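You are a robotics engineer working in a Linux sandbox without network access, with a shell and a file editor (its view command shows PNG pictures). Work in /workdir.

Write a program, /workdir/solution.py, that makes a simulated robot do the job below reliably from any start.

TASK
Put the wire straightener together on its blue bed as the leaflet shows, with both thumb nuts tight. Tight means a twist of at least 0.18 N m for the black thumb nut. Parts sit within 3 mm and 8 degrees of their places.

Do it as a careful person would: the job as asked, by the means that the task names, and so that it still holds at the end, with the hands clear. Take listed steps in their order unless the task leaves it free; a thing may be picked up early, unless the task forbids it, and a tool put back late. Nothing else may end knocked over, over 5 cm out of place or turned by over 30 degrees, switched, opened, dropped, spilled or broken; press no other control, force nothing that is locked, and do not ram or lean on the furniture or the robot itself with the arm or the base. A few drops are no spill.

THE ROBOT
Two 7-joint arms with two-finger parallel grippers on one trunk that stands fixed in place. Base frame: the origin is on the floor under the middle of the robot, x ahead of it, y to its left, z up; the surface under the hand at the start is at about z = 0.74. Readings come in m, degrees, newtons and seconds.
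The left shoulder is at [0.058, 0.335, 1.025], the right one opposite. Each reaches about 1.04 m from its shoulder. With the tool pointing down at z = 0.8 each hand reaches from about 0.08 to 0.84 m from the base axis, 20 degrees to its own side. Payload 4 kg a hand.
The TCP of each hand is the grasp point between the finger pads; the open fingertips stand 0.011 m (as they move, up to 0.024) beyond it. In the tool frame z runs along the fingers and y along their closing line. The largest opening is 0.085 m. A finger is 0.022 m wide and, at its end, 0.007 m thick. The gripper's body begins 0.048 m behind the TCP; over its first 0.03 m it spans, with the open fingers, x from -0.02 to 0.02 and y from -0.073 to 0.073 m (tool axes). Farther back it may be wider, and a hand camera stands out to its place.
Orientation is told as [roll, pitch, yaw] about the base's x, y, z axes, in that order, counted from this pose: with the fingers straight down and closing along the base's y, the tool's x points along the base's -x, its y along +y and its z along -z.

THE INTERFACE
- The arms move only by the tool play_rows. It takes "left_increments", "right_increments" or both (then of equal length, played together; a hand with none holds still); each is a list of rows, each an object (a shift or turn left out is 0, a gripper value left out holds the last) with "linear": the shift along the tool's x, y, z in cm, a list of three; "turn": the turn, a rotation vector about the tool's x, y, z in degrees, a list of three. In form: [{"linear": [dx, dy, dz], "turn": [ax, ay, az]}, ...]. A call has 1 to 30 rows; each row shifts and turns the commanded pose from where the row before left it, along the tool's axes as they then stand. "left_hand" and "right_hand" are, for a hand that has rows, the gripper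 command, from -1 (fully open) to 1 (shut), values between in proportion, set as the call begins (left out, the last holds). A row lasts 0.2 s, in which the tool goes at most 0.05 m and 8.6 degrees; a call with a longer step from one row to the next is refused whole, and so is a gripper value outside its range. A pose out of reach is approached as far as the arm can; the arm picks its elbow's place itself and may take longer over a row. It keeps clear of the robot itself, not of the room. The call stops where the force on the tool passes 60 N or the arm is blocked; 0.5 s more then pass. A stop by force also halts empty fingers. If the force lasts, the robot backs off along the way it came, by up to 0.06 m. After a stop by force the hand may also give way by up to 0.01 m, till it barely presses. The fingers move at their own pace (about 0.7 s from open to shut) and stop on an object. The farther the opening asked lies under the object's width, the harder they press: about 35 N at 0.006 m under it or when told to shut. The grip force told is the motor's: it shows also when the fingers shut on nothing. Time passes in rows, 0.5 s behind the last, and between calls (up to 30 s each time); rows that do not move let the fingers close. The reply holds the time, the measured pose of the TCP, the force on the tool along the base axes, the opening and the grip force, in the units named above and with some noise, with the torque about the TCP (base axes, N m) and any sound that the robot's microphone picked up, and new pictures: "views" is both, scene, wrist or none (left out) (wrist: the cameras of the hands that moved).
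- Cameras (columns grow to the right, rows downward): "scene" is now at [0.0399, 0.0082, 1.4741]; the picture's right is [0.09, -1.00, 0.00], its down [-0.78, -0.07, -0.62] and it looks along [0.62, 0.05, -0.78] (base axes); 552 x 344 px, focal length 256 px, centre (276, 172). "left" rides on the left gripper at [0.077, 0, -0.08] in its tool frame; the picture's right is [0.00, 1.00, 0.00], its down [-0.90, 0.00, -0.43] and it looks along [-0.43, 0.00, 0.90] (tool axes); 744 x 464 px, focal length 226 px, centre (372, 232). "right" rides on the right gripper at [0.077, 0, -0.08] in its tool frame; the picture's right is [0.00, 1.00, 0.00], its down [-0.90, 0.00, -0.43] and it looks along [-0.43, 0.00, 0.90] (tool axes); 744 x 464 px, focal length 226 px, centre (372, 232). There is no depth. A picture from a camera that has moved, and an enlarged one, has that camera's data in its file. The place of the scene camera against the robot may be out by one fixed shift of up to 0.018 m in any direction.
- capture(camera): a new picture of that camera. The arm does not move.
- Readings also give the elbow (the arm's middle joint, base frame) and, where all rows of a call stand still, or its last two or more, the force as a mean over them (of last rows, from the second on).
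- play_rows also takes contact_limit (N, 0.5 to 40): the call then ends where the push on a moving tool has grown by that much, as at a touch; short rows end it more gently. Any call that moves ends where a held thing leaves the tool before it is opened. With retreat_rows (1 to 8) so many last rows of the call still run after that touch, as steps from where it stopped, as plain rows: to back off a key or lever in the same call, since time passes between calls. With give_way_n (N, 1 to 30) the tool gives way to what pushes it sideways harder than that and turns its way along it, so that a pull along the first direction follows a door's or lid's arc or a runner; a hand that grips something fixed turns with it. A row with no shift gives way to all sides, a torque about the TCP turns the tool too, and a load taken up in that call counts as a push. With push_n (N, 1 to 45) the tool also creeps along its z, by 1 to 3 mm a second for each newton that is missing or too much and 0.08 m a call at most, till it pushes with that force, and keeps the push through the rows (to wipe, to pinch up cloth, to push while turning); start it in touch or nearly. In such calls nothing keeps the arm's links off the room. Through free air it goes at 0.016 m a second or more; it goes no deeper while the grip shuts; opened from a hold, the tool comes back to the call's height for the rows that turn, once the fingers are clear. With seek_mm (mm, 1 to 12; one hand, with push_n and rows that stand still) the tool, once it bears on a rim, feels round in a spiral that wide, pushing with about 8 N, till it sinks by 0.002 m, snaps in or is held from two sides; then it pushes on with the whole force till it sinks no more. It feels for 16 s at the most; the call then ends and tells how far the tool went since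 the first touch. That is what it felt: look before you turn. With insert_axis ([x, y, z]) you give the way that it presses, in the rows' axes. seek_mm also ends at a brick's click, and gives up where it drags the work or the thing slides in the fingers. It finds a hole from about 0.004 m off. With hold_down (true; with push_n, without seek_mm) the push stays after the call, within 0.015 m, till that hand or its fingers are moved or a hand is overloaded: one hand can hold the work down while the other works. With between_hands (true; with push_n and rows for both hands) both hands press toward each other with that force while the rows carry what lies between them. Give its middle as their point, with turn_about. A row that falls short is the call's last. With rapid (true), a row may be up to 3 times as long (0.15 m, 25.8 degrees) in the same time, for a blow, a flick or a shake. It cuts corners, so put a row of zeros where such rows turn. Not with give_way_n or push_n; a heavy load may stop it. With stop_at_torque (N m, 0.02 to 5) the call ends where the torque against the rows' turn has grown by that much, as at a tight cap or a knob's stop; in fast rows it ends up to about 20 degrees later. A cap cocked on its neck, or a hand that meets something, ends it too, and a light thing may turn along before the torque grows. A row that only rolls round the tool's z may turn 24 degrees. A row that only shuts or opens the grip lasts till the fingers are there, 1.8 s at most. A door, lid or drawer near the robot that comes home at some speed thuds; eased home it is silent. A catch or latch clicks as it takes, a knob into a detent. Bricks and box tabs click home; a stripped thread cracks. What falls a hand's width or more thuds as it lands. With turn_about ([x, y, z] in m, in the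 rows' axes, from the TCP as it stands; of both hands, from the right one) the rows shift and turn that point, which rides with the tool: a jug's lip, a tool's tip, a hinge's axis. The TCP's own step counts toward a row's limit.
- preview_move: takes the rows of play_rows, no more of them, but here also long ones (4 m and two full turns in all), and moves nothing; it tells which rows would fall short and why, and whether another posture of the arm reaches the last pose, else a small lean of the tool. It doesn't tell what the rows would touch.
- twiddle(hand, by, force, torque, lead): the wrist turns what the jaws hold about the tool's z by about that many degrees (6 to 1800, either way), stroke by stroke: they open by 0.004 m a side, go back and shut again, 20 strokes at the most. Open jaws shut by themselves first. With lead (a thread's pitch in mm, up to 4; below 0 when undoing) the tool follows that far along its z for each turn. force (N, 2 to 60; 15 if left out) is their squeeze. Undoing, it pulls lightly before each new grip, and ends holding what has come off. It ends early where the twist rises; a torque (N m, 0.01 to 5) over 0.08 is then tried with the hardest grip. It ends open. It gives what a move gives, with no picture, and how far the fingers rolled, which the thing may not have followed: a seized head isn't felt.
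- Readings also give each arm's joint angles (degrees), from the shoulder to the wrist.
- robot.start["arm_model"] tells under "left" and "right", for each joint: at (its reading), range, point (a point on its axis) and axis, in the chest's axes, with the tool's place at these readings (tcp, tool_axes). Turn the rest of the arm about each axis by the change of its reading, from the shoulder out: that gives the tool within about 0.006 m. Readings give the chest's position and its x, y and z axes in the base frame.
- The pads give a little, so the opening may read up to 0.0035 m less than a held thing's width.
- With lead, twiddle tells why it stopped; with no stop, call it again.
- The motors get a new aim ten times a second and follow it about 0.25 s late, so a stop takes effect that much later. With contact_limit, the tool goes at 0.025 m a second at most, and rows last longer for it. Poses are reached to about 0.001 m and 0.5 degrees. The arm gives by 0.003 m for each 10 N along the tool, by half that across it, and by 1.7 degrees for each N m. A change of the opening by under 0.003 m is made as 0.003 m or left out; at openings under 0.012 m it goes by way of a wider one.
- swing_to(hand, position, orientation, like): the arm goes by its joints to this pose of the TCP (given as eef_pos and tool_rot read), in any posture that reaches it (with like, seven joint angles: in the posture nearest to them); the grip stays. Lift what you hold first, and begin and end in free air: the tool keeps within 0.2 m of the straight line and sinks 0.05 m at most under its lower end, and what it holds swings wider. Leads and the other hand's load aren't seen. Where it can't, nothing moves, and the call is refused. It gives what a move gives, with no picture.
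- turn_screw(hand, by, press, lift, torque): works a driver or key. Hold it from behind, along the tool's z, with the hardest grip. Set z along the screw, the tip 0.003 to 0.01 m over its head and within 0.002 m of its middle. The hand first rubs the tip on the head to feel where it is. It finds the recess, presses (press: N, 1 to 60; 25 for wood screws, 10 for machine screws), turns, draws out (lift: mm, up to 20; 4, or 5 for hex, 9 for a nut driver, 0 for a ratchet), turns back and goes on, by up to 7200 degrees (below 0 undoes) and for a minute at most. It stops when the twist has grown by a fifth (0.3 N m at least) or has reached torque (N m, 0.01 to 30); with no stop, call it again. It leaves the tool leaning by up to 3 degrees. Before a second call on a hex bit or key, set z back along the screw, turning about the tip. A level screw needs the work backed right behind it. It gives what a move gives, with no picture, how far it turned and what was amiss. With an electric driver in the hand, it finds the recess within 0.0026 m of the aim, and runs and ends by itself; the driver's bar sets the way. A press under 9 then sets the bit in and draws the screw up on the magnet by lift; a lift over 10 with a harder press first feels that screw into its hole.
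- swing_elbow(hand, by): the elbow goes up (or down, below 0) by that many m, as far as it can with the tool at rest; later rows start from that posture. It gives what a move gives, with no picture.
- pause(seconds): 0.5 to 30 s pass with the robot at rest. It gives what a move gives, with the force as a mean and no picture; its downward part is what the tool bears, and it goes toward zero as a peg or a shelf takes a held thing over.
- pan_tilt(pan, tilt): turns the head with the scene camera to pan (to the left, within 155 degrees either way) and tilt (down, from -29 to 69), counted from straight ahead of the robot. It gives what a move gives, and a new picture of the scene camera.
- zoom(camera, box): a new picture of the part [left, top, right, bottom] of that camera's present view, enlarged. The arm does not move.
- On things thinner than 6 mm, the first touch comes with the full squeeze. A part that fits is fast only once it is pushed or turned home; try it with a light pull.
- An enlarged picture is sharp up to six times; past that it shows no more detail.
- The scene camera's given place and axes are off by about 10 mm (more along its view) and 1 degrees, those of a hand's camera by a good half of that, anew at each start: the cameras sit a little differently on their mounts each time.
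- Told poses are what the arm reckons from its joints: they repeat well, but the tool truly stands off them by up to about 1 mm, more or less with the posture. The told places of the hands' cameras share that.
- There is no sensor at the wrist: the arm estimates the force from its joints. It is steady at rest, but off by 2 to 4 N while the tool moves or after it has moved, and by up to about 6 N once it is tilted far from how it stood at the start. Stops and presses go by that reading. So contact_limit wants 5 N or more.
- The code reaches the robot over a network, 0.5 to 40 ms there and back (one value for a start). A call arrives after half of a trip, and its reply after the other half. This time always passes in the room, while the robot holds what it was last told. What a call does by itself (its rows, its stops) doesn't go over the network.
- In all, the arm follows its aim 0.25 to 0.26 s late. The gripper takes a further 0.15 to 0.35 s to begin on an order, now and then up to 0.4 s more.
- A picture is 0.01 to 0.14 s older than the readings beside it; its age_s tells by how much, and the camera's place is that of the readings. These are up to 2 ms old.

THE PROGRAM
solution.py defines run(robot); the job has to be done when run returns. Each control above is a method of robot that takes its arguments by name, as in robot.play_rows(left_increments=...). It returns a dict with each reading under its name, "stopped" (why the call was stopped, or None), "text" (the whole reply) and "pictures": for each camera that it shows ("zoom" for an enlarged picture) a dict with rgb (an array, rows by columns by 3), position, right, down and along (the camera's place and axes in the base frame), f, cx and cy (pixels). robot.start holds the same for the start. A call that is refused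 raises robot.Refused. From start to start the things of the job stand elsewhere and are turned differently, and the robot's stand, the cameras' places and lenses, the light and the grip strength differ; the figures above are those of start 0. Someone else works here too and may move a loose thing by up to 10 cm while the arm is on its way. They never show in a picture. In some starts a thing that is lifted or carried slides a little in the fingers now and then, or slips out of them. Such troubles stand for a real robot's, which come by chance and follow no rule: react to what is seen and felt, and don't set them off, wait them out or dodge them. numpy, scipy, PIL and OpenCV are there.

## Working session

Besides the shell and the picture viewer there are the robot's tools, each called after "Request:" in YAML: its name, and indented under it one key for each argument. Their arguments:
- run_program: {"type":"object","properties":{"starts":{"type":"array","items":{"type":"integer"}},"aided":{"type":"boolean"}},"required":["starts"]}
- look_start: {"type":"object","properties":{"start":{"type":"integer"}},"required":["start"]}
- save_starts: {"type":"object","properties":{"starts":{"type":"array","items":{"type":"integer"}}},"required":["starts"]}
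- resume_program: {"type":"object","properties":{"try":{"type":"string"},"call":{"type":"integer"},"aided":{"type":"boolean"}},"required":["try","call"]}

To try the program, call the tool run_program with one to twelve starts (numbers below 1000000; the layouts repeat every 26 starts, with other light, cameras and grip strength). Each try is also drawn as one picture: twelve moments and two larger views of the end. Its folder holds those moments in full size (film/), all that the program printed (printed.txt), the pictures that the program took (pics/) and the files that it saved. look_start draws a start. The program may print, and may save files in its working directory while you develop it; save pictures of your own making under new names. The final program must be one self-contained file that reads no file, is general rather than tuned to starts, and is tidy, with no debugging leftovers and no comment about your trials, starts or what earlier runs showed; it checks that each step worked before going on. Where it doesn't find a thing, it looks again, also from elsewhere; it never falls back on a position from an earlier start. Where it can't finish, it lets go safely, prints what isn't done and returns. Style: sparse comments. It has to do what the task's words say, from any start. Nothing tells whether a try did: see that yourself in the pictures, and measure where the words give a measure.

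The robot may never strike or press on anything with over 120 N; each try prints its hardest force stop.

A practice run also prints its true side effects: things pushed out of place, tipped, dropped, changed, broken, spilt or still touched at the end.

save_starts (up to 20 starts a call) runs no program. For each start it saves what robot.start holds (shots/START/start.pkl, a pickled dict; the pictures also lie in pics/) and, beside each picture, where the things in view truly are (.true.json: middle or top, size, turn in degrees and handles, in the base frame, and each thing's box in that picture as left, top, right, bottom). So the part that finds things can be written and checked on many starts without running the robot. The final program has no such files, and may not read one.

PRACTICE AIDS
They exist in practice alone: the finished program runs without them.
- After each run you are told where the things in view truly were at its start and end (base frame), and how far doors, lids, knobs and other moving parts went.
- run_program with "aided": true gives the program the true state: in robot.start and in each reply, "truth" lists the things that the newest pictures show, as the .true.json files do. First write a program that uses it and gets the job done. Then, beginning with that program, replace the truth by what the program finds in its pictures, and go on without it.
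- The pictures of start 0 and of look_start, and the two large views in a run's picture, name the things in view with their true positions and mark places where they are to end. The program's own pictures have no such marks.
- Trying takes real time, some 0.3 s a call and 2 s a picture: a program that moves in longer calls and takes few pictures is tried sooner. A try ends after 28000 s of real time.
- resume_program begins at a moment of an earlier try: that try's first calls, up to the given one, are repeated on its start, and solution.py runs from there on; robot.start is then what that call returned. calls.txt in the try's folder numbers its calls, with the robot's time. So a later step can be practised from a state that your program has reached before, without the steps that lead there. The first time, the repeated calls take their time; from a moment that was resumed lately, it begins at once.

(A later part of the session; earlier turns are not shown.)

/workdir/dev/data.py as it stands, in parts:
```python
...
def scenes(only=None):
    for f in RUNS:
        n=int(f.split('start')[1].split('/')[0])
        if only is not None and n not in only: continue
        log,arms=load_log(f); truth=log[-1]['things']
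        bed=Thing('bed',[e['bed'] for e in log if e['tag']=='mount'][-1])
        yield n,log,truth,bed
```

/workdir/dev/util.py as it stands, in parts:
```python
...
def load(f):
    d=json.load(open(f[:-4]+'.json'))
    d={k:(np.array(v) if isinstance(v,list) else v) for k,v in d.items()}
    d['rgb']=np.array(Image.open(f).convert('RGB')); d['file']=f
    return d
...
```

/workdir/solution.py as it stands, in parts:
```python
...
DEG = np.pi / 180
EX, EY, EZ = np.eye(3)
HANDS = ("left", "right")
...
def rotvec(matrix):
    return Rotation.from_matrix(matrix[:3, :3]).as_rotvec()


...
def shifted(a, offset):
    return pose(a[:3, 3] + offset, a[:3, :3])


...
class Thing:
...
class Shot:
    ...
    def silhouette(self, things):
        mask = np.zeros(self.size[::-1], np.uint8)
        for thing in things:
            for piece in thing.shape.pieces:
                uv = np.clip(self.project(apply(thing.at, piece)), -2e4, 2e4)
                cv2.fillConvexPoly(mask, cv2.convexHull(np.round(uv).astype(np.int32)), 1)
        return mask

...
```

```bash
cd /workdir && cat src/d_terrain.py src/e_arm.py src/f_find.py src/h_job.py
```

```text
# ---------------------------------------------------------------- terrain

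MAP_CORNER, MAP_SIZE = np.array([0.0, -0.9]), np.array([1250, 1800])


def cells(points):
    return np.clip((points[..., :2] - MAP_CORNER) / MM + 0.5, 0, MAP_SIZE - 1).astype(np.int32)


def disc(radius):
    return cv2.getStructuringElement(cv2.MORPH_ELLIPSE if radius < 7 else cv2.MORPH_RECT, (2 * radius + 1,) * 2)


class Terrain:
    """How high everything stands, in cells of a millimetre."""

    def __init__(self, ground, things=()):
        layer = np.zeros_like(ground)
        pieces = [apply(thing.at, piece) for thing in things for piece in thing.shape.pieces]
        for corners in sorted(pieces, key=lambda c: c[:, 2].max()):
            cv2.fillConvexPoly(layer, cv2.convexHull(cells(corners)[:, ::-1].copy()), corners[:, 2].max())
        self.layers = {0: np.maximum(layer, ground)}

    def height(self, points, margin=0):
        if margin not in self.layers:
            self.layers[margin] = cv2.dilate(self.layers[0], disc(margin))
        index = cells(points)
        return self.layers[margin][index[..., 0], index[..., 1]]

    def sunk(self, poses, points, margin=0):
        """For each pose, how far the points that it carries lie under the terrain, widened by a margin (mm)."""
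        depths = [np.zeros(0)]
        for first in range(0, len(poses), 500):
            some = poses[first:first + 500]
            world = points @ some[:, :3, :3].transpose(0, 2, 1) + some[:, None, :3, 3]
            depths.append((self.height(world, margin) - world[..., 2]).max(1))
        return np.concatenate(depths)


def map_ground(shots, board):
    """The table's heights. Large patches that aren't wood, such as the leaflet or a cloth, rise as steep mounds."""
    table = board.hull[:, 2].min()
    x, y = np.meshgrid(*(MAP_CORNER[k] + np.arange(0, MAP_SIZE[k], 2) * MM for k in (0, 1)), indexing="ij")
    grid = np.dstack([x, y, np.full_like(x, table)])
    beside = (np.abs(apply(inv(board.at), grid)[..., :2]) - BOARD_SIZE[:2] * MM / 2).max(2)
    pale, dark = np.zeros((2, *x.shape), np.uint8)
    for shot in shots:
        uv = shot.project(grid).astype(np.float32)
        seen = cv2.remap(1 - cv2.dilate(shot.silhouette([shot.gripper, board]), disc(5)), uv, None, cv2.INTER_NEAREST) > 0
        tone = cv2.remap(shot.tone, uv, None, cv2.INTER_LINEAR)
        rim = seen & (beside < 0.06)
        if rim.sum() > 300:
            tone -= np.median(tone[rim], 0)
            odd = seen & (beside < 0.25) & (tone[..., 0] - tone[..., 2] < -0.13)
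            pale |= odd & (tone[..., 1] > -0.35)
            dark |= odd & (tone[..., 1] <= -0.35)
    heights = np.zeros(x.shape, np.float32)
    for patch, least, top in ((pale, 18, 0.3), (pale | dark, 12, 0.05)):
        patch = cv2.morphologyEx(cv2.morphologyEx(patch, cv2.MORPH_CLOSE, disc(5)), cv2.MORPH_OPEN, disc(least))
        heights = np.maximum(heights, np.minimum(cv2.distanceTransform(patch, cv2.DIST_L2, 5) * 5 * MM, top))
    return cv2.resize(heights, tuple(MAP_SIZE[::-1])) + np.float32(table)


# ---------------------------------------------------------------- arms

DOWN = np.diag([-1.0, 1.0, -1.0])
UPPER_ARM, FOREARM, HAND = 0.4208, 0.3143, 0.3094
FULL_OPENING = 85.2


def aimed(direction, spin):
    """The tool's axes when it points in a direction, spun about the vertical before it leans."""
    return align(-EZ, direction) @ rot(EZ * spin) @ DOWN


def spin_of(tool):
    flat = align(-EZ, tool[:3, 2]).T @ tool[:3, :3] @ DOWN
    return np.arctan2(flat[1, 0], flat[0, 0])


def glide(start, goal, step, laps=0):
    """Poses, one for each row, from start to goal; laps adds whole turns to the spin."""
    spin = wrap(spin_of(goal) - spin_of(start)) + 2 * np.pi * laps
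    lean = rotvec(align(start[:3, 2], goal[:3, 2]))
    way = goal[:3, 3] - start[:3, 3]
    count = int(max(np.linalg.norm(way) / step, (abs(spin) + 1.1 * np.linalg.norm(lean)) / (8.2 * DEG))) + 1
    return [pose(start[:3, 3] + t * way, aimed(rot(lean * t) @ start[:3, 2], spin_of(start) + t * spin))
            for t in np.arange(1, count + 1) / count]


@functools.cache
def attitudes():
    """A spread of tool poses that point more or less down."""
    directions = [-EZ] + [rot(EZ * heading * DEG) @ rot(EY * lean * DEG) @ -EZ
                          for lean in (12, 24, 36) for heading in range(0, 360, 30)]
    return np.array([pose(rotation=aimed(d, spin * DEG)) for d in directions for spin in range(0, 360, 20)])


def as_rows(start, poses):
    steps = [inv(a) @ b for a, b in zip([start] + poses, poses)]
    return [{"linear": (s[:3, 3] * 100).tolist(), "turn": (rotvec(s) / DEG).tolist()} for s in steps]


class Arm:
    def __init__(self, robot, name, readings):
        self.robot, self.name, self.readings = robot, name, readings
        self.side = 1 if name == "left" else -1
        model, picture = robot.start["arm_model"][name], robot.start["pictures"][name]
        self.shoulder = np.array(readings["chest position"]) + np.r_[model["point"][0][:2], model["point"][1][2]]
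        tool_axes, points, axes = (np.array(model[k]) for k in ("tool_axes", "point", "axis"))
        self.roll_sense = np.sign(axes[6] @ tool_axes[2])
        hinge = tool_axes @ np.cross(points[5] - points[3], tool_axes[2])
        self.roll_zero = model["at"][6] * DEG + self.roll_sense * np.arctan2(hinge[1], hinge[0])
        self.mount, self.bracket = np.eye(4), np.eye(4)
        self.bracket = inv(self.tool) @ Shot(picture, self).told
        self.native = picture["f"], np.array([picture["cx"], picture["cy"]]), np.array(picture["rgb"].shape[1::-1])

    def read(self, what):
        return self.readings[f"{self.name}_{what}"]

    @property
    def tool(self):
        return pose(self.read("eef_pos"), Rotation.from_euler("xyz", self.read("tool_rot"), True).as_matrix() @ DOWN)

    @property
    def opening(self):
        return self.read("gripper_width") / MM

    @property
    def roll(self):
        return self.read("joint angles")[6] * DEG

    @property
    def camera(self):
        """The camera's pose in the tool frame."""
        return self.bracket @ self.mount

    def posture(self, tools):
        """For tool poses: the reach to spare, the bend of the wrist and the angle of the last joint."""
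        z = tools[:, :3, 2]
        span = tools[:, :3, 3] - HAND * z - self.shoulder
        length, line = np.linalg.norm(span, axis=1, keepdims=True), unit(span)
        out = unit(np.cross(EZ, line))
        bulge = np.cos(35 * DEG) * np.cross(line, out) + np.sin(35 * DEG) * self.side * out
        along = (length ** 2 + UPPER_ARM ** 2 - FOREARM ** 2) / (2 * length)
        forearm = unit(span - along * line - np.sqrt(np.maximum(UPPER_ARM ** 2 - along ** 2, 0)) * bulge)
        hinge = np.einsum("nij,ni->nj", tools[:, :3, :3], np.cross(forearm, z))
        roll = wrap(self.roll_zero - self.roll_sense * np.arctan2(hinge[:, 1], hinge[:, 0]))
        return UPPER_ARM + FOREARM - length[:, 0], np.arccos(np.clip((forearm * z).sum(1), -1, 1)), roll

    def strain(self, tools):
        """A cost for each tool pose that grows toward the arm's limits and is infinite past them."""
        spare, bend, roll = self.posture(tools)
        cost = (np.maximum(0.035 - spare, 0) / 0.02) ** 2 + (np.maximum(np.abs(roll) / DEG - 115, 0) / 30) ** 2
        cost += (np.maximum(35 - bend / DEG, 0) / 15) ** 2 + (np.maximum(bend / DEG - 95, 0) / 12) ** 2
        across = -self.side * (tools[:, 1, 3] - HAND * tools[:, 1, 2])
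        cost += (np.maximum(across - 0.1, 0) / 0.1) ** 2
        beyond = (spare < 0.006) | (spare > 0.36) | (bend > 112 * DEG) | (np.abs(roll) > 152 * DEG) | (across > 0.25)
        return np.where(beyond, np.inf, cost)

    def call(self, control, **arguments):
        reply = getattr(self.robot, control)(**arguments)
        self.readings.update(reply)
        return reply

    def follow(self, poses, **options):
        """Plays the poses as rows; tells why it was stopped, if it was."""
        rows = as_rows(self.tool, poses)
        for first in range(0, len(rows), 30):
            reply = self.call("play_rows", **{f"{self.name}_increments": rows[first:first + 30]}, **options)
            if reply["stopped"]:
                return reply["stopped"]
        return None

    def move(self, goal, step=0.02, **options):
        return self.follow(glide(self.tool, goal, step), **options)

    def route(self, goal, terrain, load=None):
        """Poses that take the hand, and the points of its load, to the goal just clear of the terrain."""
        def widest_roll(poses):
            roll = np.unwrap(self.posture(np.array(poses))[2])
            return np.abs(roll - roll[0] + self.roll).max()

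        start, step = self.tool, 0.04 if load is None else 0.02
        poses = np.array(min(([start] + glide(start, goal, step, laps) for laps in (-1, 0, 1)), key=widest_roll))
        points = np.vstack(gripper_skin(round(self.opening)) + (() if load is None else (load,)))
        for _ in range(3):
            short = np.maximum(0.012 - self.posture(poses)[0], 0)[:, None]
            poses[:, :3, 3] -= 1.1 * short * unit((poses[:, :3, 3] - self.shoulder) * (1, 1, 0))
            lowest = poses[:, 2, 3] + terrain.sunk(poses, points, 12) + (0.015 if load is None else 0.006)
            lowest = np.max([np.pad(lowest, 1, "edge")[k:k + len(poses)] for k in range(3)], 0)
            apart = np.abs(np.subtract.outer(*[np.arange(len(poses))] * 2))
            poses[:, 2, 3] = np.maximum(poses[:, 2, 3], (lowest - 0.5 * step * apart).max(1))
        poses = [start, *poses, goal]
        return [p for a, b in zip(poses, poses[1:]) if np.abs(a - b).max() > 1e-6 for p in glide(a, b, 1.15 * step)]

    def vantage(self, target, distance, terrain, wish):
        """The best tool pose from which the camera sees the target, with its cost; wish rates poses and sight lines."""
        tools = attitudes().copy()
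        rays = tools[:, :3, :3] @ self.camera[:3, :3] @ unit(np.array([0, -0.1, 1]))
        tools[:, :3, 3] = target - distance * rays - tools[:, :3, :3] @ self.camera[:3, 3]
        line = target - rays[:, None] * np.linspace(0.012, distance, 60)[:, None]
        cost = self.strain(tools) + wish(tools, rays) + 0.3 * turn_between(tools, self.tool)
        cost += 3 * (terrain.height(line, 3) > line[..., 2]).any(1)
        cost[terrain.sunk(tools, np.vstack(gripper_skin(round(self.opening)))[::3], 12) > -0.025] = np.inf
        return cost.min(), tools[cost.argmin()]

    def reaches(self, poses):
        """Asks the robot whether the arm can follow the poses from where it is."""
        stride = len(poses) // 30 + 1
        rows = as_rows(self.tool, poses[::-1][::stride][::-1])
        try:
            return "fall short" not in self.robot.preview_move(**{f"{self.name}_increments": rows})["text"]
        except self.robot.Refused:
            return False

    def grip_command(self, opening):
        return {f"{self.name}_hand": float(np.clip(1 - 2 * opening / FULL_OPENING, -1, 1))}

    def grip(self, opening):
        self.call("play_rows", **{f"{self.name}_increments": [{}]}, **self.grip_command(opening))

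    def snap(self, points=None):
        """A picture of the hand's camera, enlarged to show the points."""
        if points is None:
            return Shot(self.robot.capture(camera=self.name)["pictures"][self.name], self)
        f, principal, size = self.native
        q = apply(inv(self.tool @ self.camera), points)
        uv = np.clip(q[:, :2] / np.maximum(q[:, 2:], 0.01) * f + principal, 0, size)
        half = size / 2 * np.clip(((uv.max(0) - uv.min(0)) / size).max(), 1 / 6, 1)
        middle = np.clip((uv.max(0) + uv.min(0)) / 2, half, size - half)
        box = [int(round(v)) for v in (*(middle - half), *(middle + half))]
        return Shot(self.robot.zoom(camera=self.name, box=box)["pictures"]["zoom"], self)


# ---------------------------------------------------------------- finding the parts

@functools.cache
def orientations(kind, tumbled):
    """Distinct rotations of a part: flat on any of its faces, or else at any slant."""
    gap = 3 * MM / SHAPES[kind].radius
    if tumbled:
        pool, gap = Rotation.random(9000, random_state=1).as_matrix(), max(1.3 * gap, 14 * DEG)
    else:
        ups = [EZ] if kind == "plate" else [EZ, -EZ, EX, -EX, EY, -EY]
        pool = np.array([rot(EZ * yaw * DEG) @ align(up, EZ) for up in ups for yaw in range(360)])
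    kept = []
    while len(pool):
        kept.append(pool[0])
        twins = (pool[0] @ symmetries(kind)[:, :3, :3]).reshape(-1, 9)
        pool = pool[(pool.reshape(-1, 9) @ twins.T).max(1) < 1 + 2 * np.cos(gap)]
    return kept


def ground(thing, shot, terrain):
    """Moves a thing along the line of sight to the nearest place where it rests on something."""
    shifts = np.arange(-30, 30, 0.5) * MM
    poses = np.array([shifted(thing.at, shift * unit(thing.centre - shot.eye)) for shift in shifts])
    thing.at = poses[(terrain.sunk(poses, thing.shape.points) ** 2 + (shifts / 6) ** 2).argmin()]


def fits(kind, shots, spot, search, terrain, others, tumbled):
    """The best poses of a kind of part near a spot in the first picture."""
    edges, tries = EdgeMap(shots[0], spot, 0.9 * MM, search), []
    for rotation in orientations(kind, tumbled):
        thing = Thing(kind, pose(spot - rotation @ SHAPES[kind].middle, rotation))
        tries.append((edges.slide(thing), thing))
    tilt = 12 if tumbled else 0.2
    things = [thing for _, thing in leading(tries, 24 if tumbled else 5)]
    for thing in things:
        refine(thing, shots[:1], (8, 8, 12, tilt, tilt, 12), others, (2, 1.5, 1))
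        ground(thing, shots[0], terrain)
        refine(thing, shots, (4, 4, 4 if tumbled else 0.7, tilt, tilt, 8), others, (2.5, 1.5, 1, 0.7, 0.4))
    return things


# ---------------------------------------------------------------- the job

TABLE = 0.74
TALLEST_PART = 0.03


class Trouble(Exception):
    pass


def steep(tools, rays):
    return (angle(rays, -EZ) / (20 * DEG)) ** 2


def afresh(shots, target):
    """Rates sight lines by how much they add to the pictures at hand."""
    def wish(tools, rays):
        alike = sum(np.exp(-(angle(rays, target - shot.eye) / (35 * DEG)) ** 2) for shot in shots)
        return 5 * alike + (angle(rays, -EZ) / (50 * DEG)) ** 4
    return wish


class Job:
    def __init__(self, robot):
        readings = dict(robot.start)
        self.arms = [Arm(robot, name, readings) for name in HANDS]
        self.parked = set()
        self.ground = np.full(MAP_SIZE, TABLE + 0.09, np.float32)
        self.bed = self.board = None
        self.loose = []

    @property
    def things(self):
        return [thing for thing in (self.board, self.bed, *self.loose) if thing]

    def terrain(self, without=None):
        return Terrain(self.ground, [thing for thing in self.things if thing is not without])

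    def skyline(self, without=None):
        """The terrain to travel over, which allows for a part standing anywhere."""
        floor = self.board.at[2, 3] + TALLEST_PART if self.board else 0
        return Terrain(np.maximum(self.ground, np.float32(floor)), [t for t in self.things if t is not without])

    def park(self, arm):
        if arm not in self.parked:
            self.parked.add(arm)
            goal = pose(arm.shoulder + (0.33, 0.17 * arm.side, -0.03), aimed(-EZ, 80 * DEG * arm.side))
            arm.follow(arm.route(goal, self.skyline()))

    def go(self, arm, goal):
        for other in self.arms:
            if other is not arm:
                self.park(other)
        self.parked.discard(arm)
        return arm.follow(arm.route(goal, self.skyline()))

    def face(self, target, distance, wish, arms=None):
        """Brings a camera to where it sees the target; gives its arm."""
        terrain = self.skyline()
        options = [(*arm.vantage(target, distance, terrain, wish), arm) for arm in arms or self.arms]
        cost, tool, arm = min(options, key=lambda option: option[0] + (option[2] in self.parked))
        if cost == np.inf:
            return None
        self.go(arm, tool)
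        return arm

    def find_bed(self, arm):
        level = TABLE + (BOARD_SIZE[2] + BED_SIZE[2]) * MM
        for x, y in itertools.product((0.65, 0.5, 0.8), (0, 0.2, -0.2)):
            if self.face(np.array([x, y, level]), 0.33, lambda tools, rays: 3 * tools[:, 0, 0], [arm]):
                score, bed = sight_bed(arm.snap(), level)
                if score > 0.5:
                    return bed
        raise Trouble("the bed is not to be seen")

    def calibrate(self, arm):
        """Looks at the bed from several sides, to learn how the camera sits on the hand."""
        self.bed = self.bed or self.find_bed(arm)
        shots, sightings = [], []
        while len(sightings) < 6 and len(shots) < 12:
            def wish(tools, rays):
                turned = sum(np.exp(-(turn_between(tools, shot.tool) / (60 * DEG)) ** 2) for shot in shots)
                return 3 * turned + 0.5 * afresh(shots, self.bed.centre)(tools, rays)

            self.face(self.bed.centre, 0.25, wish, [arm])
            shots.append(arm.snap(apply(self.bed.at, self.bed.shape.hull * (1.3, 1.15, 1))))
            score, bed = lock_bed(shots[-1], self.bed.at)
            if score > 0.5:
                sightings.append((shots[-1], matches(bed, shots[-1], (), 0.4 * MM)))
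        if len(sightings) < 4:
            raise Trouble(f"the {arm.name} camera does not show the bed well enough")
        self.bed.at = calibrate(arm, sightings, self.bed.at)
        return shots
```

```bash
cd /workdir && for f in dev/off.py dev/data.py dev/e1.py dev/e2.py dev/t_data.py dev/t_mech.py dev/mont.py dev/util.py; do echo "=== $f"; cat $f; done; ls runs; du -sh runs; df -h . | tail -1
```

```text
=== dev/off.py
"""offline access to the program's code and to logged shots"""
import pickle,glob,sys,os,types,numpy as np
src=''.join(open(f).read() for f in sorted(glob.glob('/workdir/src/[a-y]_*.py')))
open('/tmp/sol_%d.py'%os.getpid(),'w').write(src)
exec(compile(src,'/tmp/sol_%d.py'%os.getpid(),'exec'))
def fake_arm(m):
    return types.SimpleNamespace(name=m['hand'],mount=m['mount'],bracket=m['bracket'],opening=85)
def shot_of(e,arm):
    arm.opening=e['opening']; T=e['told']
    return Shot(dict(rgb=e['rgb'],right=T[:3,0],down=T[:3,1],along=T[:3,2],position=T[:3,3],f=e['f'],cx=e['principal'][0]+.5,cy=e['principal'][1]+.5),arm)
def load_log(f,arms=None):
    log=pickle.load(open(f,'rb'))
    arms=arms or {e['hand']:fake_arm(e) for e in log if e['tag']=='mount'}
    for e in log:
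        if 'rgb' in e: e['shot']=shot_of(e,arms[e['hand']])
    return log,arms
def draw(shot,things,others=(),color=(0,255,0),img=None):
    img=shot.rgb.copy() if img is None else img
    for t in things:
        for u,v in shot.outline(t,others)[1]: cv2.circle(img,(int(round(u*4)),int(round(v*4))),4,color,-1,cv2.LINE_AA,2)
    return img
def sheet(ims,out='/tmp/m.png',cols=4,size=(372,232)):
    W=np.zeros((size[1]*((len(ims)+cols-1)//cols),size[0]*cols,3),np.uint8)
    for k,im in enumerate(ims):
        lab=None
        if isinstance(im,tuple): im,lab=im
        im=cv2.resize(im,size,interpolation=cv2.INTER_AREA)
        if im.ndim==2: im=np.dstack([im]*3)
        if lab: cv2.putText(im,lab,(3,12),0,0.42,(255,255,0),1,cv2.LINE_AA)
        W[k//cols*size[1]:][:size[1],k%cols*size[0]:][:,:size[0]]=im
    cv2.imwrite(out,W[...,::-1])
=== dev/data.py
from off import *
RUNS=sorted(glob.glob('/workdir/runs/01[123]_start*/log.pk'))
KIND={'slide block':'block','white wire guide':'guide','brass spacer':'spacer','grooved roller':'roller','red setting bar':'bar','yellow keeper plate':'plate','black thumb nut':'nut'}
def scenes(only=None):
    for f in RUNS:
        n=int(f.split('start')[1].split('/')[0])
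        if only is not None and n not in only: continue
        log,arms=load_log(f); truth=log[-1]['things']
        bed=Thing('bed',[e['bed'] for e in log if e['tag']=='mount'][-1])
        yield n,log,truth,bed
=== dev/e1.py
from data import *
import time
out={}; ims=[]
for n,log,truth,bed in scenes():
    board=Thing('board',shifted(bed.at,-EZ*.0175)); T=Terrain(np.full(MAP_SIZE,board.at[2,3]-.018,'f4'),[board,bed])
    for k,t in enumerate(truth):
        if t['name'] not in KIND or 'plate' in t['name']: continue
        kind=KIND[t['name']]; shots=[e['shot'] for e in log if e.get('thing')==k]
        if not shots: continue
        c=np.array(t['centre']); t0=time.time(); tum=t['tilt']%90>4 and t['tilt']%90<86
        th=fits(kind,shots,c+[.002,-.002,.004],.008,T,[bed,board],tum)
        sc,b=best_of((agreement(x,shots,[bed,board]),x) for x in th)
        out[n,k]=b.at
        tilt=angle(b.at[:3,2],EZ)/DEG
        if t['tilt'] or sc<.5 or np.linalg.norm(b.centre-c)>.002: print(n,kind,len(shots),round(sc,2),((b.centre-c)*1000).round(1),'tilt',round(tilt),t['tilt'],round(time.time()-t0,1))
        out.setdefault(kind,[]).append(sc)
for k in SHAPES:
    if k in out: print(k,np.percentile(out[k],[0,10,50,90,100]).round(2),len(orientations(k,False)),len(orientations(k,True)))
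pickle.dump(out,open('/tmp/poses.pk','wb'))
=== dev/e2.py
from data import *
import time
def tints(shot):
    r,g,b=np.moveaxis(shot.tone,2,0); return np.dstack([r-b,g-(r+b)/2,(r+g+b)/3])
def strangeness(shot,board,bed):
    tint=tints(shot); free=shot.silhouette([shot.gripper])==0
    on_bed,on_board=shot.silhouette([bed])>0,shot.silhouette([board])>0
    pix=shot.pixel_size(shot.on_level(shot.size/2,board.at[2,3]))
    out=np.full(free.shape,9,np.float32); small=tuple(shot.size//6); k=min(int(0.06/pix/6),60)*2+1
    for region,tol in ((~on_board,(0.09,0.06)),(on_board&~on_bed,(0.13,0.07)),(on_bed,(0.33,0.12))):
        if (region&free).sum()<50: continue
        mid=np.median(tint[region&free],0)
        d=np.where((region&free)[...,None],tint-mid,0)
        bg=cv2.medianBlur(np.clip(cv2.resize(d,small,interpolation=cv2.INTER_AREA)*100+128,0,255).astype('u1'),k)
        d=cv2.GaussianBlur(tint,(0,0),0.8)-mid-(cv2.resize(bg,tuple(shot.size)).astype('f4')-128)/100
        odd=np.sqrt((d[...,0]/tol[0])**2+(d[...,1]/tol[1])**2+(d[...,2]/np.where(d[...,2]>0,0.45,0.9))**2)
        near=cv2.dilate(region.astype('u1'),disc(int(2*MM/pix)+1))>0
        out[near]=np.minimum(out,odd)[near]
    return out*free
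ims=[]
for n,log,truth,bed in scenes(tuple(map(int,sys.argv[1:]))):
    W=[e['shot'] for e in log if e['tag']=='wide']
    board=Thing('board',shifted(bed.at,-EZ*.0175)); refine(board,W,(30,30,0.05,0.02,0.02,2),reaches=(15,8,4,2,1))
    for s in W[1:]:
        t=time.time(); o=strangeness(s,board,bed); print(time.time()-t)
        im=s.rgb//2; im[o>1]=(255,255,0); im[(o>.7)&(o<=1)]=(200,0,0); ims+=[im]
sheet(ims,cols=2,size=(744,464))
=== dev/t_data.py


def run(robot):
    import time, pickle
    t0=time.time(); job=Job(robot); log=[]; truth=robot.start['truth']
    def keep(tag,s,**k): log.append(dict(tag=tag,hand=s.arm.name,rgb=s.rgb,told=s.told,f=s.f,principal=s.principal,opening=s.arm.opening,**k))
    L,R=job.arms; wide=[]
    for arm in job.arms:
        shots=job.calibrate(arm)
        print(len(shots),end=' ')
        for s in shots[:2]: keep('cal',s)
        print('CAL',arm.name,(arm.mount[:3,3]*1000).round(1),(rotvec(arm.mount)/DEG).round(2),'bed',job.bed.at[:3,3].round(4),(rotvec(job.bed.at)/DEG).round(2),round(time.time()-t0))
        log.append(dict(tag='mount',hand=arm.name,mount=arm.mount,bracket=arm.bracket,bed=job.bed.at))
    things=truth if truth else []
    C=[np.array(t['centre']) for t in things]
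    done=set()
    for y in (-0.02,-0.31,0.31):
        target=apply(job.bed.at,(0,y,-0.0175))
        arm=job.face(target,0.40,lambda tools,rays:steep(tools,rays)*0.5+3*tools[:,0,0])
        s=arm.snap(); keep('wide',s); wide.append(s)
        for k,c in enumerate(C):
            if abs(c[1]-target[1])<0.165 and k not in done:
                done.add(k); r=max(things[k]['size'])/2+0.02
                keep('zoom',arm.snap(c+r*np.array(list(itertools.product((-1,1),(-1,1),(0,))))),thing=k)
    job.board=Thing('board',shifted(job.bed.at,-EZ*0.0175))
    print('board',refine(job.board,wide,(30,30,0.3,0.05,0.05,2),reaches=(15,8,4,2,1)),(job.board.at[:3,3]-job.bed.at[:3,3]).round(4))
    job.ground=np.full(MAP_SIZE,TABLE+0.06,np.float32)
    for k,t in sorted(enumerate(things),key=lambda kt:-kt[1]['centre'][1]):
        if t['tilt']>3 or t['foot_top_z'][0]<0.75 or k in (0,1,4,7,12,14):
            shots=[wide[np.argmin([abs(w.eye[1]-C[k][1]) for w in wide])]]
            for _ in range(2 if t['tilt']>3 else 1):
                arm=job.face(C[k],0.2,afresh(shots,C[k]))
                if arm is None: print('no view',t['name']); break
                r=max(t['size'])/2+0.02
                shots.append(arm.snap(C[k]+r*np.array(list(itertools.product((-1,1),(-1,1),(0,)))))); keep('close',shots[-1],thing=k)
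    for arm in job.arms: job.park(arm); print(arm.read('joint angles'))
    log.append(dict(tag='truth',things=things))
    pickle.dump(log,open('log.pk','wb')); print('real',time.time()-t0)
=== dev/t_mech.py


def run(robot):
    import time
    readings=dict(robot.start); L,R=[Arm(robot,h,readings) for h in HANDS]
    B=np.array([0.655,0.01,0.7755])
    def go(arm,goal):
        best=min((glide(arm.tool,goal,k) for k in(-1,0,1)),key=lambda p:np.abs((lambda r:r-r[0]+arm.roll)(np.unwrap(arm.posture(np.array([arm.tool]+p))[2]))).max())
        s=arm.follow(best)
        if s: print('  stop',s)
    def rep(arm,tag,goal=None):
        print(tag,'t',readings['time'],'pos',np.round(arm.tool[:3,3]*1000,1),'' if goal is None else np.round((arm.tool-goal)[:3,3]*1000,1),'w',round(arm.opening,1),'F',arm.read('contact_force'),'g',arm.read('grasp_force'),(readings.get('stopped') or '')[:70])
    def T(p,yaw): return pose(p,aimed(-EZ,yaw*DEG))
    def settle(arm,goal):
        for _ in range(3):
            if np.linalg.norm((arm.tool-goal)[:3,3])<0.4*MM: break
            arm.move(goal)
    def job(arm,name,src,yaw0,width,tipz,dst,yaw1,drop,entry,op=16,rel=5):
        # src: x,y,underside z ; tipz: fingertip height over underside
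        tz=(tipz+finger_tip(width))*MM
        g=T(np.array(src)+EZ*tz,yaw0)
        go(arm,shifted(g,EZ*0.09)); arm.grip(width+op); arm.move(shifted(g,EZ*0.004)); arm.move(g); rep(arm,name+' at',g)
        arm.grip(0); rep(arm,' shut',g); arm.move(shifted(g,EZ*0.09))
        d=T(B+np.array(dst)*MM+EZ*tz,yaw1)
        go(arm,shifted(d,EZ*0.08)); h=shifted(d,EZ*(entry+4)*MM); arm.move(h); settle(arm,h); rep(arm,' over',h)
        arm.snap(apply(arm.tool,[[0.03,0.03,0.02],[-0.03,-0.03,0.02]]))
        s=arm.move(shifted(d,-EZ*drop*MM),step=0.004,contact_limit=8); rep(arm,' down',d)
        if name=='nut':
            for k in range(3):
                r=arm.call('twiddle',hand=arm.name,by=1800,lead=1.0,torque=0.25); print({k:v for k,v in r.items() if not k.startswith(('left','right','text','chest','head','truth','pictures'))}); rep(arm,' tw',d)
                arm.snap(apply(arm.tool,[[0.03,0.03,0.02],[-0.03,-0.03,0.02]]))
        else:
            arm.grip(width+rel); rep(arm,' open',d)
        arm.move(shifted(arm.tool,EZ*0.08))
    go(R,T((0.42,-0.36,1.0),-45))
    # fingertip touch
    for w in (0,32):
        L.grip(w); go(L,T((0.54,0.12,0.80),20)); L.move(T((0.54,0.12,0.77),20),step=0.002,contact_limit=5); rep(L,'touch'); print('  tip',L.tool[2,3]*1000-758,finger_tip(L.opening)); L.move(T((0.54,0.12,0.86),20))
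    job(R,'bar',(0.65,-0.18,0.758),-90,7,12,(-45.3,0,0),-90,1,6)
    go(R,T((0.42,-0.36,1.0),-45))
    job(L,'spacer',(0.684,0.164,0.758),30,16,1.5,(17,50,0),90,1,26)
    job(L,'roller',(0.612,0.173,0.758),30,32,2,(17,50,10),90,1,16)
    go(L,T((0.42,0.36,1.0),45))
    job(R,'guide',(0.547,-0.029,0.758),-118,20,14,(0,-110,0),-90,1,9)
    job(R,'plate',(0.75,-0.28,0.770),-90,56,-3,(0,0,26.5),-90,1,16)
    job(R,'nut',(0.683,-0.3,0.758),-60,26,4,(-17,-81,32.5),-90,0,10)
    go(R,T((0.42,-0.36,1.0),-45))
=== dev/mont.py
import sys
from PIL import Image, ImageDraw
def mont(files,out,cols=2,scale=1.0,rot=0):
    ims=[Image.open(f).convert('RGB') for f in files]
    w=int(max(i.width for i in ims)*scale);h=int(max(i.height for i in ims)*scale)
    W=Image.new('RGB',(w*cols,h*((len(ims)+cols-1)//cols)))
    for k,(im,f) in enumerate(zip(ims,files)):
        if rot: im=im.rotate(rot)
        im=im.resize((int(im.width*scale),int(im.height*scale)),Image.LANCZOS)
        ImageDraw.Draw(im).text((3,3),f.split('/')[-1],fill=(255,255,0))
        W.paste(im,(w*(k%cols),h*(k//cols)))
    W.save(out)
if __name__=='__main__':
    mont(sys.argv[5:],sys.argv[1],int(sys.argv[2]),float(sys.argv[3]),int(sys.argv[4]))
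=== dev/util.py
import json,glob,numpy as np,cv2
from PIL import Image
def load(f):
    d=json.load(open(f[:-4]+'.json'))
    d={k:(np.array(v) if isinstance(v,list) else v) for k,v in d.items()}
    d['rgb']=np.array(Image.open(f).convert('RGB')); d['file']=f
    return d
def rot(d):
    M=np.stack([d['right'],d['down'],d['along']],1); u,s,v=np.linalg.svd(M); return u@v
001_start0
003_start0
004_start0
005_start0
006_start0
007_start1
008_start12
009_start38
009_start64
009_start90
010_start1
011_start11
011_start8
012_start0
012_start10
012_start2
012_start3
012_start4
012_start5
012_start6
012_start9
675M	runs
/dev/vda        252G  2.1G   80G   3% /
```

View /workdir/start0/pics/000_scene.png

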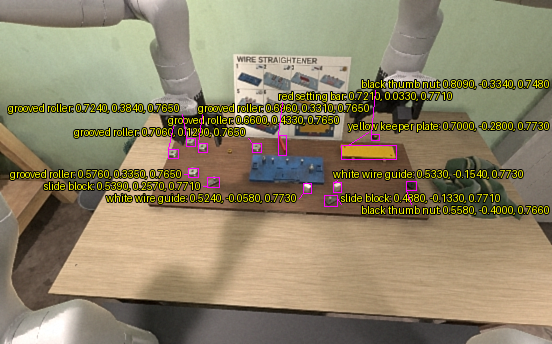

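```bash
cd /workdir && ls shots shots/0 shots/0/pics && python3 - <<'E'
import json,glob
f=glob.glob('shots/0/pics/*scene.true.json')[0]
d=json.load(open(f)); 
d=d if isinstance(d,list) else d.get('things',d)
for t in d[:3]: print(t)
for n in range(13):
    fs=glob.glob(f'shots/{n}/pics/*.true.json'); seen={}
    for f in fs:
        d=json.load(open(f)); d=d if isinstance(d,list) else d.get('things',d)
        for t in d: seen[t['name'],tuple(t['centre'])]=t
    print(n,len(seen),[ (k[0][-6:],k[1],t.get('tilt'),t.get('foot_top_z')) for k,t in seen.items() if t.get('tilt',0)>3 or t.get('foot_top_z',[1])[0]<0.75])
E
tail -c 2500 runs/010_start1/printed.txt; ls runs/010_start1
```

```text
shots:
0
1
10
11
12
2
3
4
5
6
7
8
9

shots/0:
pics
start.pkl

shots/0/pics:
000_left.json
000_left.png
000_left.true.json
000_right.json
000_right.png
000_right.true.json
000_scene.json
000_scene.png
000_scene.true.json
{'name': 'slide block', 'centre': [0.488, -0.133, 0.771], 'size': [0.02, 0.036, 0.026], 'yaw': 35.0, 'tilt': 0, 'foot_top_z': [0.758, 0.784], 'box': [324, 195, 337, 206]}
{'name': 'white wire guide', 'centre': [0.533, -0.154, 0.773], 'size': [0.012, 0.02, 0.03], 'yaw': 31.0, 'tilt': 0, 'foot_top_z': [0.758, 0.788], 'box': [333, 182, 341, 192]}
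{'name': 'slide block', 'centre': [0.539, 0.257, 0.771], 'size': [0.02, 0.036, 0.026], 'yaw': -144.0, 'tilt': 0, 'foot_top_z': [0.758, 0.784], 'box': [207, 177, 219, 187]}
0 16 [('mb nut', (0.809, -0.334, 0.748), 180, [0.74, 0.756])]
1 16 []
2 16 [(' guide', (0.417, -0.17, 0.746), 90, [0.74, 0.752])]
3 16 [('roller', (0.827, 0.336, 0.755), 90, [0.736, 0.775])]
4 16 [(' guide', (0.437, -0.065, 0.755), 0, [0.74, 0.77])]
5 16 [(' guide', (0.424, -0.112, 0.75), 90, [0.74, 0.76]), ('roller', (0.778, 0.506, 0.756), 90, [0.734, 0.778])]
6 16 [(' guide', (0.406, -0.097, 0.746), 90, [0.74, 0.752]), ('mb nut', (0.776, -0.3, 0.752), 53, [0.735, 0.77])]
7 16 []
8 0 []
9 16 [('mb nut', (0.658, -0.392, 0.751), 38, [0.735, 0.767])]
10 16 [(' guide', (0.52, 0.019, 0.746), 90, [0.74, 0.752]), ('mb nut', (0.696, -0.426, 0.748), 180, [0.74, 0.756])]
11 16 [(' block', (0.483, 0.062, 0.764), 50, [0.74, 0.788]), ('roller', (0.826, 0.474, 0.757), 48, [0.739, 0.774])]
12 16 []
left None pred [276.] [73.] [99.] J [-19.2, 10.2, 0.7, 104.0, -0.3, 66.0, 129.8] [0.1289, 0.3599, 1.4391] err [-0.4  0.1  0.5]
right None pred [276.] [73.] [98.] J [-43.8, 12.4, -29.2, 103.4, 6.4, 66.1, 122.6] [0.1191, -0.3951, 1.436] err [ 0.1  0.6 -0.8]
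left None pred [89.] [49.] [-139.] J [-1.1, 56.4, 32.0, 58.4, -64.9, 66.3, -106.6] [0.4121, 0.343, 1.255] err [ 0.2 -1.1  0.5]
left None pred [210.] [57.] [100.] J [32.8, 31.8, -3.2, 90.7, 33.8, 35.7, 121.4] [0.249, 0.214, 1.382] err [-1.   0.3 -1.1]
left None pred [276.] [73.] [99.] J [-16.3, 10.1, 4.2, 104.3, -1.0, 65.9, 130.7] [0.1299, 0.3561, 1.4389] err [-1.2 -0.1 -0.4]
right None pred [89.] [49.] [-139.] J [-8.4, 54.4, 14.6, 58.6, -50.8, 59.0, -111.1] [0.399, -0.3861, 1.2681] err [-0.9 -2.1 -1.1]
right None pred [210.] [57.] [100.] J [17.4, 35.2, -28.1, 89.1, 52.3, 44.8, 108.5] [0.2908, -0.264, 1.3701] err [ 0.4 -0.2  0.9]
right None pred [276.] [73.] [98.] J [-40.6, 12.0, -25.3, 103.5, 5.4, 65.7, 123.5] [0.1201, -0.3901, 1.437] err [ 1.1  0.5 -1.4]
calls.txt
film
film.png
log.pk
pics
printed.txt
solution.py
```

```bash
cd /workdir && grep -n "block" runs/00[3-8]*/solution.py | head -12; cat > dev/e3.py <<'E'
from data import *
import pickle
P=pickle.load(open('/tmp/poses.pk','rb')) if os.path.exists('/tmp/poses.pk') else None
def tints(shot):
    r,g,b=np.moveaxis(shot.tone,2,0); return np.dstack([r-b,g-(r+b)/2,(r+g+b)/3])
for n,log,truth,bed in scenes():
    board=Thing('board',shifted(bed.at,-EZ*.0175))
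    print(n,bed.at[:3,3].round(3),(rotvec(bed.at)[2]/DEG).round(1),end=' ')
    for hand in HANDS:
        v=[]
        for e in log:
            if 'shot' in e and e['hand']==hand:
                s=e['shot']; m=(s.silhouette([board])>0)&(s.silhouette([bed,s.gripper])==0)
                if m.sum()>20000: v.append(np.median(tints(s)[m][::7],0))
        print(hand,np.median(v,0).round(2),np.std(v,0).round(2),end=' ')
    print()
E
cd dev && python3 e3.py; ls -la /tmp/poses.pk
```

```text
runs/006_start0/solution.py:49:    orbit('block','right',np.array([0.488,-0.133,0.771]),0.035,0.84)
runs/007_start1/solution.py:218:    s = {name: Shape(1.2) for name in ("block", "spacer", "roller", "guide", "nut")}
runs/007_start1/solution.py:220:    s["block"].box((-18, -10, 0), (18, 10, 10), round_off=0.22)
runs/007_start1/solution.py:221:    add_pin(s["block"], 6.2, 0, 3.97, 9.8, 26, 1.2)
runs/008_start12/solution.py:218:    s = {name: Shape(1.2) for name in ("block", "spacer", "roller", "guide", "nut")}
runs/008_start12/solution.py:220:    s["block"].box((-18, -10, 0), (18, 10, 10), round_off=0.22)
runs/008_start12/solution.py:221:    add_pin(s["block"], 6.2, 0, 3.97, 9.8, 26, 1.2)
11 [0.656 0.111 0.775] 0.3 left [0.5  0.01 4.64] [0.03 0.02 0.13] right [ 0.51 -0.    4.78] [0.02 0.01 0.1 ] 
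8 [ 0.655 -0.041  0.776] 0.0 left [ 0.41 -0.01  4.63] [0.   0.   0.05] right [ 0.45 -0.    4.71] [0.02 0.   0.02] 
0 [0.606 0.01  0.775] 0.1 left [ 0.43 -0.02  4.64] [0.01 0.   0.11] right [ 0.5  -0.01  4.79] [0.03 0.01 0.14] 
10 [0.704 0.06  0.775] 0.1 left [ 0.45 -0.    4.57] [0.04 0.02 0.19] right [ 0.45 -0.01  4.68] [0.03 0.   0.11] 
2 [0.605 0.059 0.776] 0.0 left [ 0.3  -0.01  4.79] [0.04 0.02 0.14] right [ 0.36 -0.02  4.89] [0.03 0.   0.13] 
3 [0.655 0.061 0.775] 0.1 left [ 0.43 -0.    4.76] [0.02 0.   0.14] right [0.44 0.01 4.92] [0.03 0.01 0.13] 
4 [0.604 0.01  0.775] 0.1 left [ 0.47 -0.01  4.58] [0.02 0.01 0.12] right [ 0.45 -0.01  4.85] [0.02 0.01 0.15] 
5 [0.605 0.11  0.775] 0.0 left [ 0.44 -0.    4.53] [0.03 0.01 0.15] right [ 0.44 -0.02  4.84] [0.02 0.01 0.14] 
6 [ 0.604 -0.039  0.775] 0.1 left [ 0.41 -0.02  4.66] [0.03 0.02 0.24] right [ 0.4  -0.01  4.65] [0.17 0.08 0.17] 
-rw-r--r-- 1 agent agent 22033 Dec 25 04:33 /tmp/poses.pk
```

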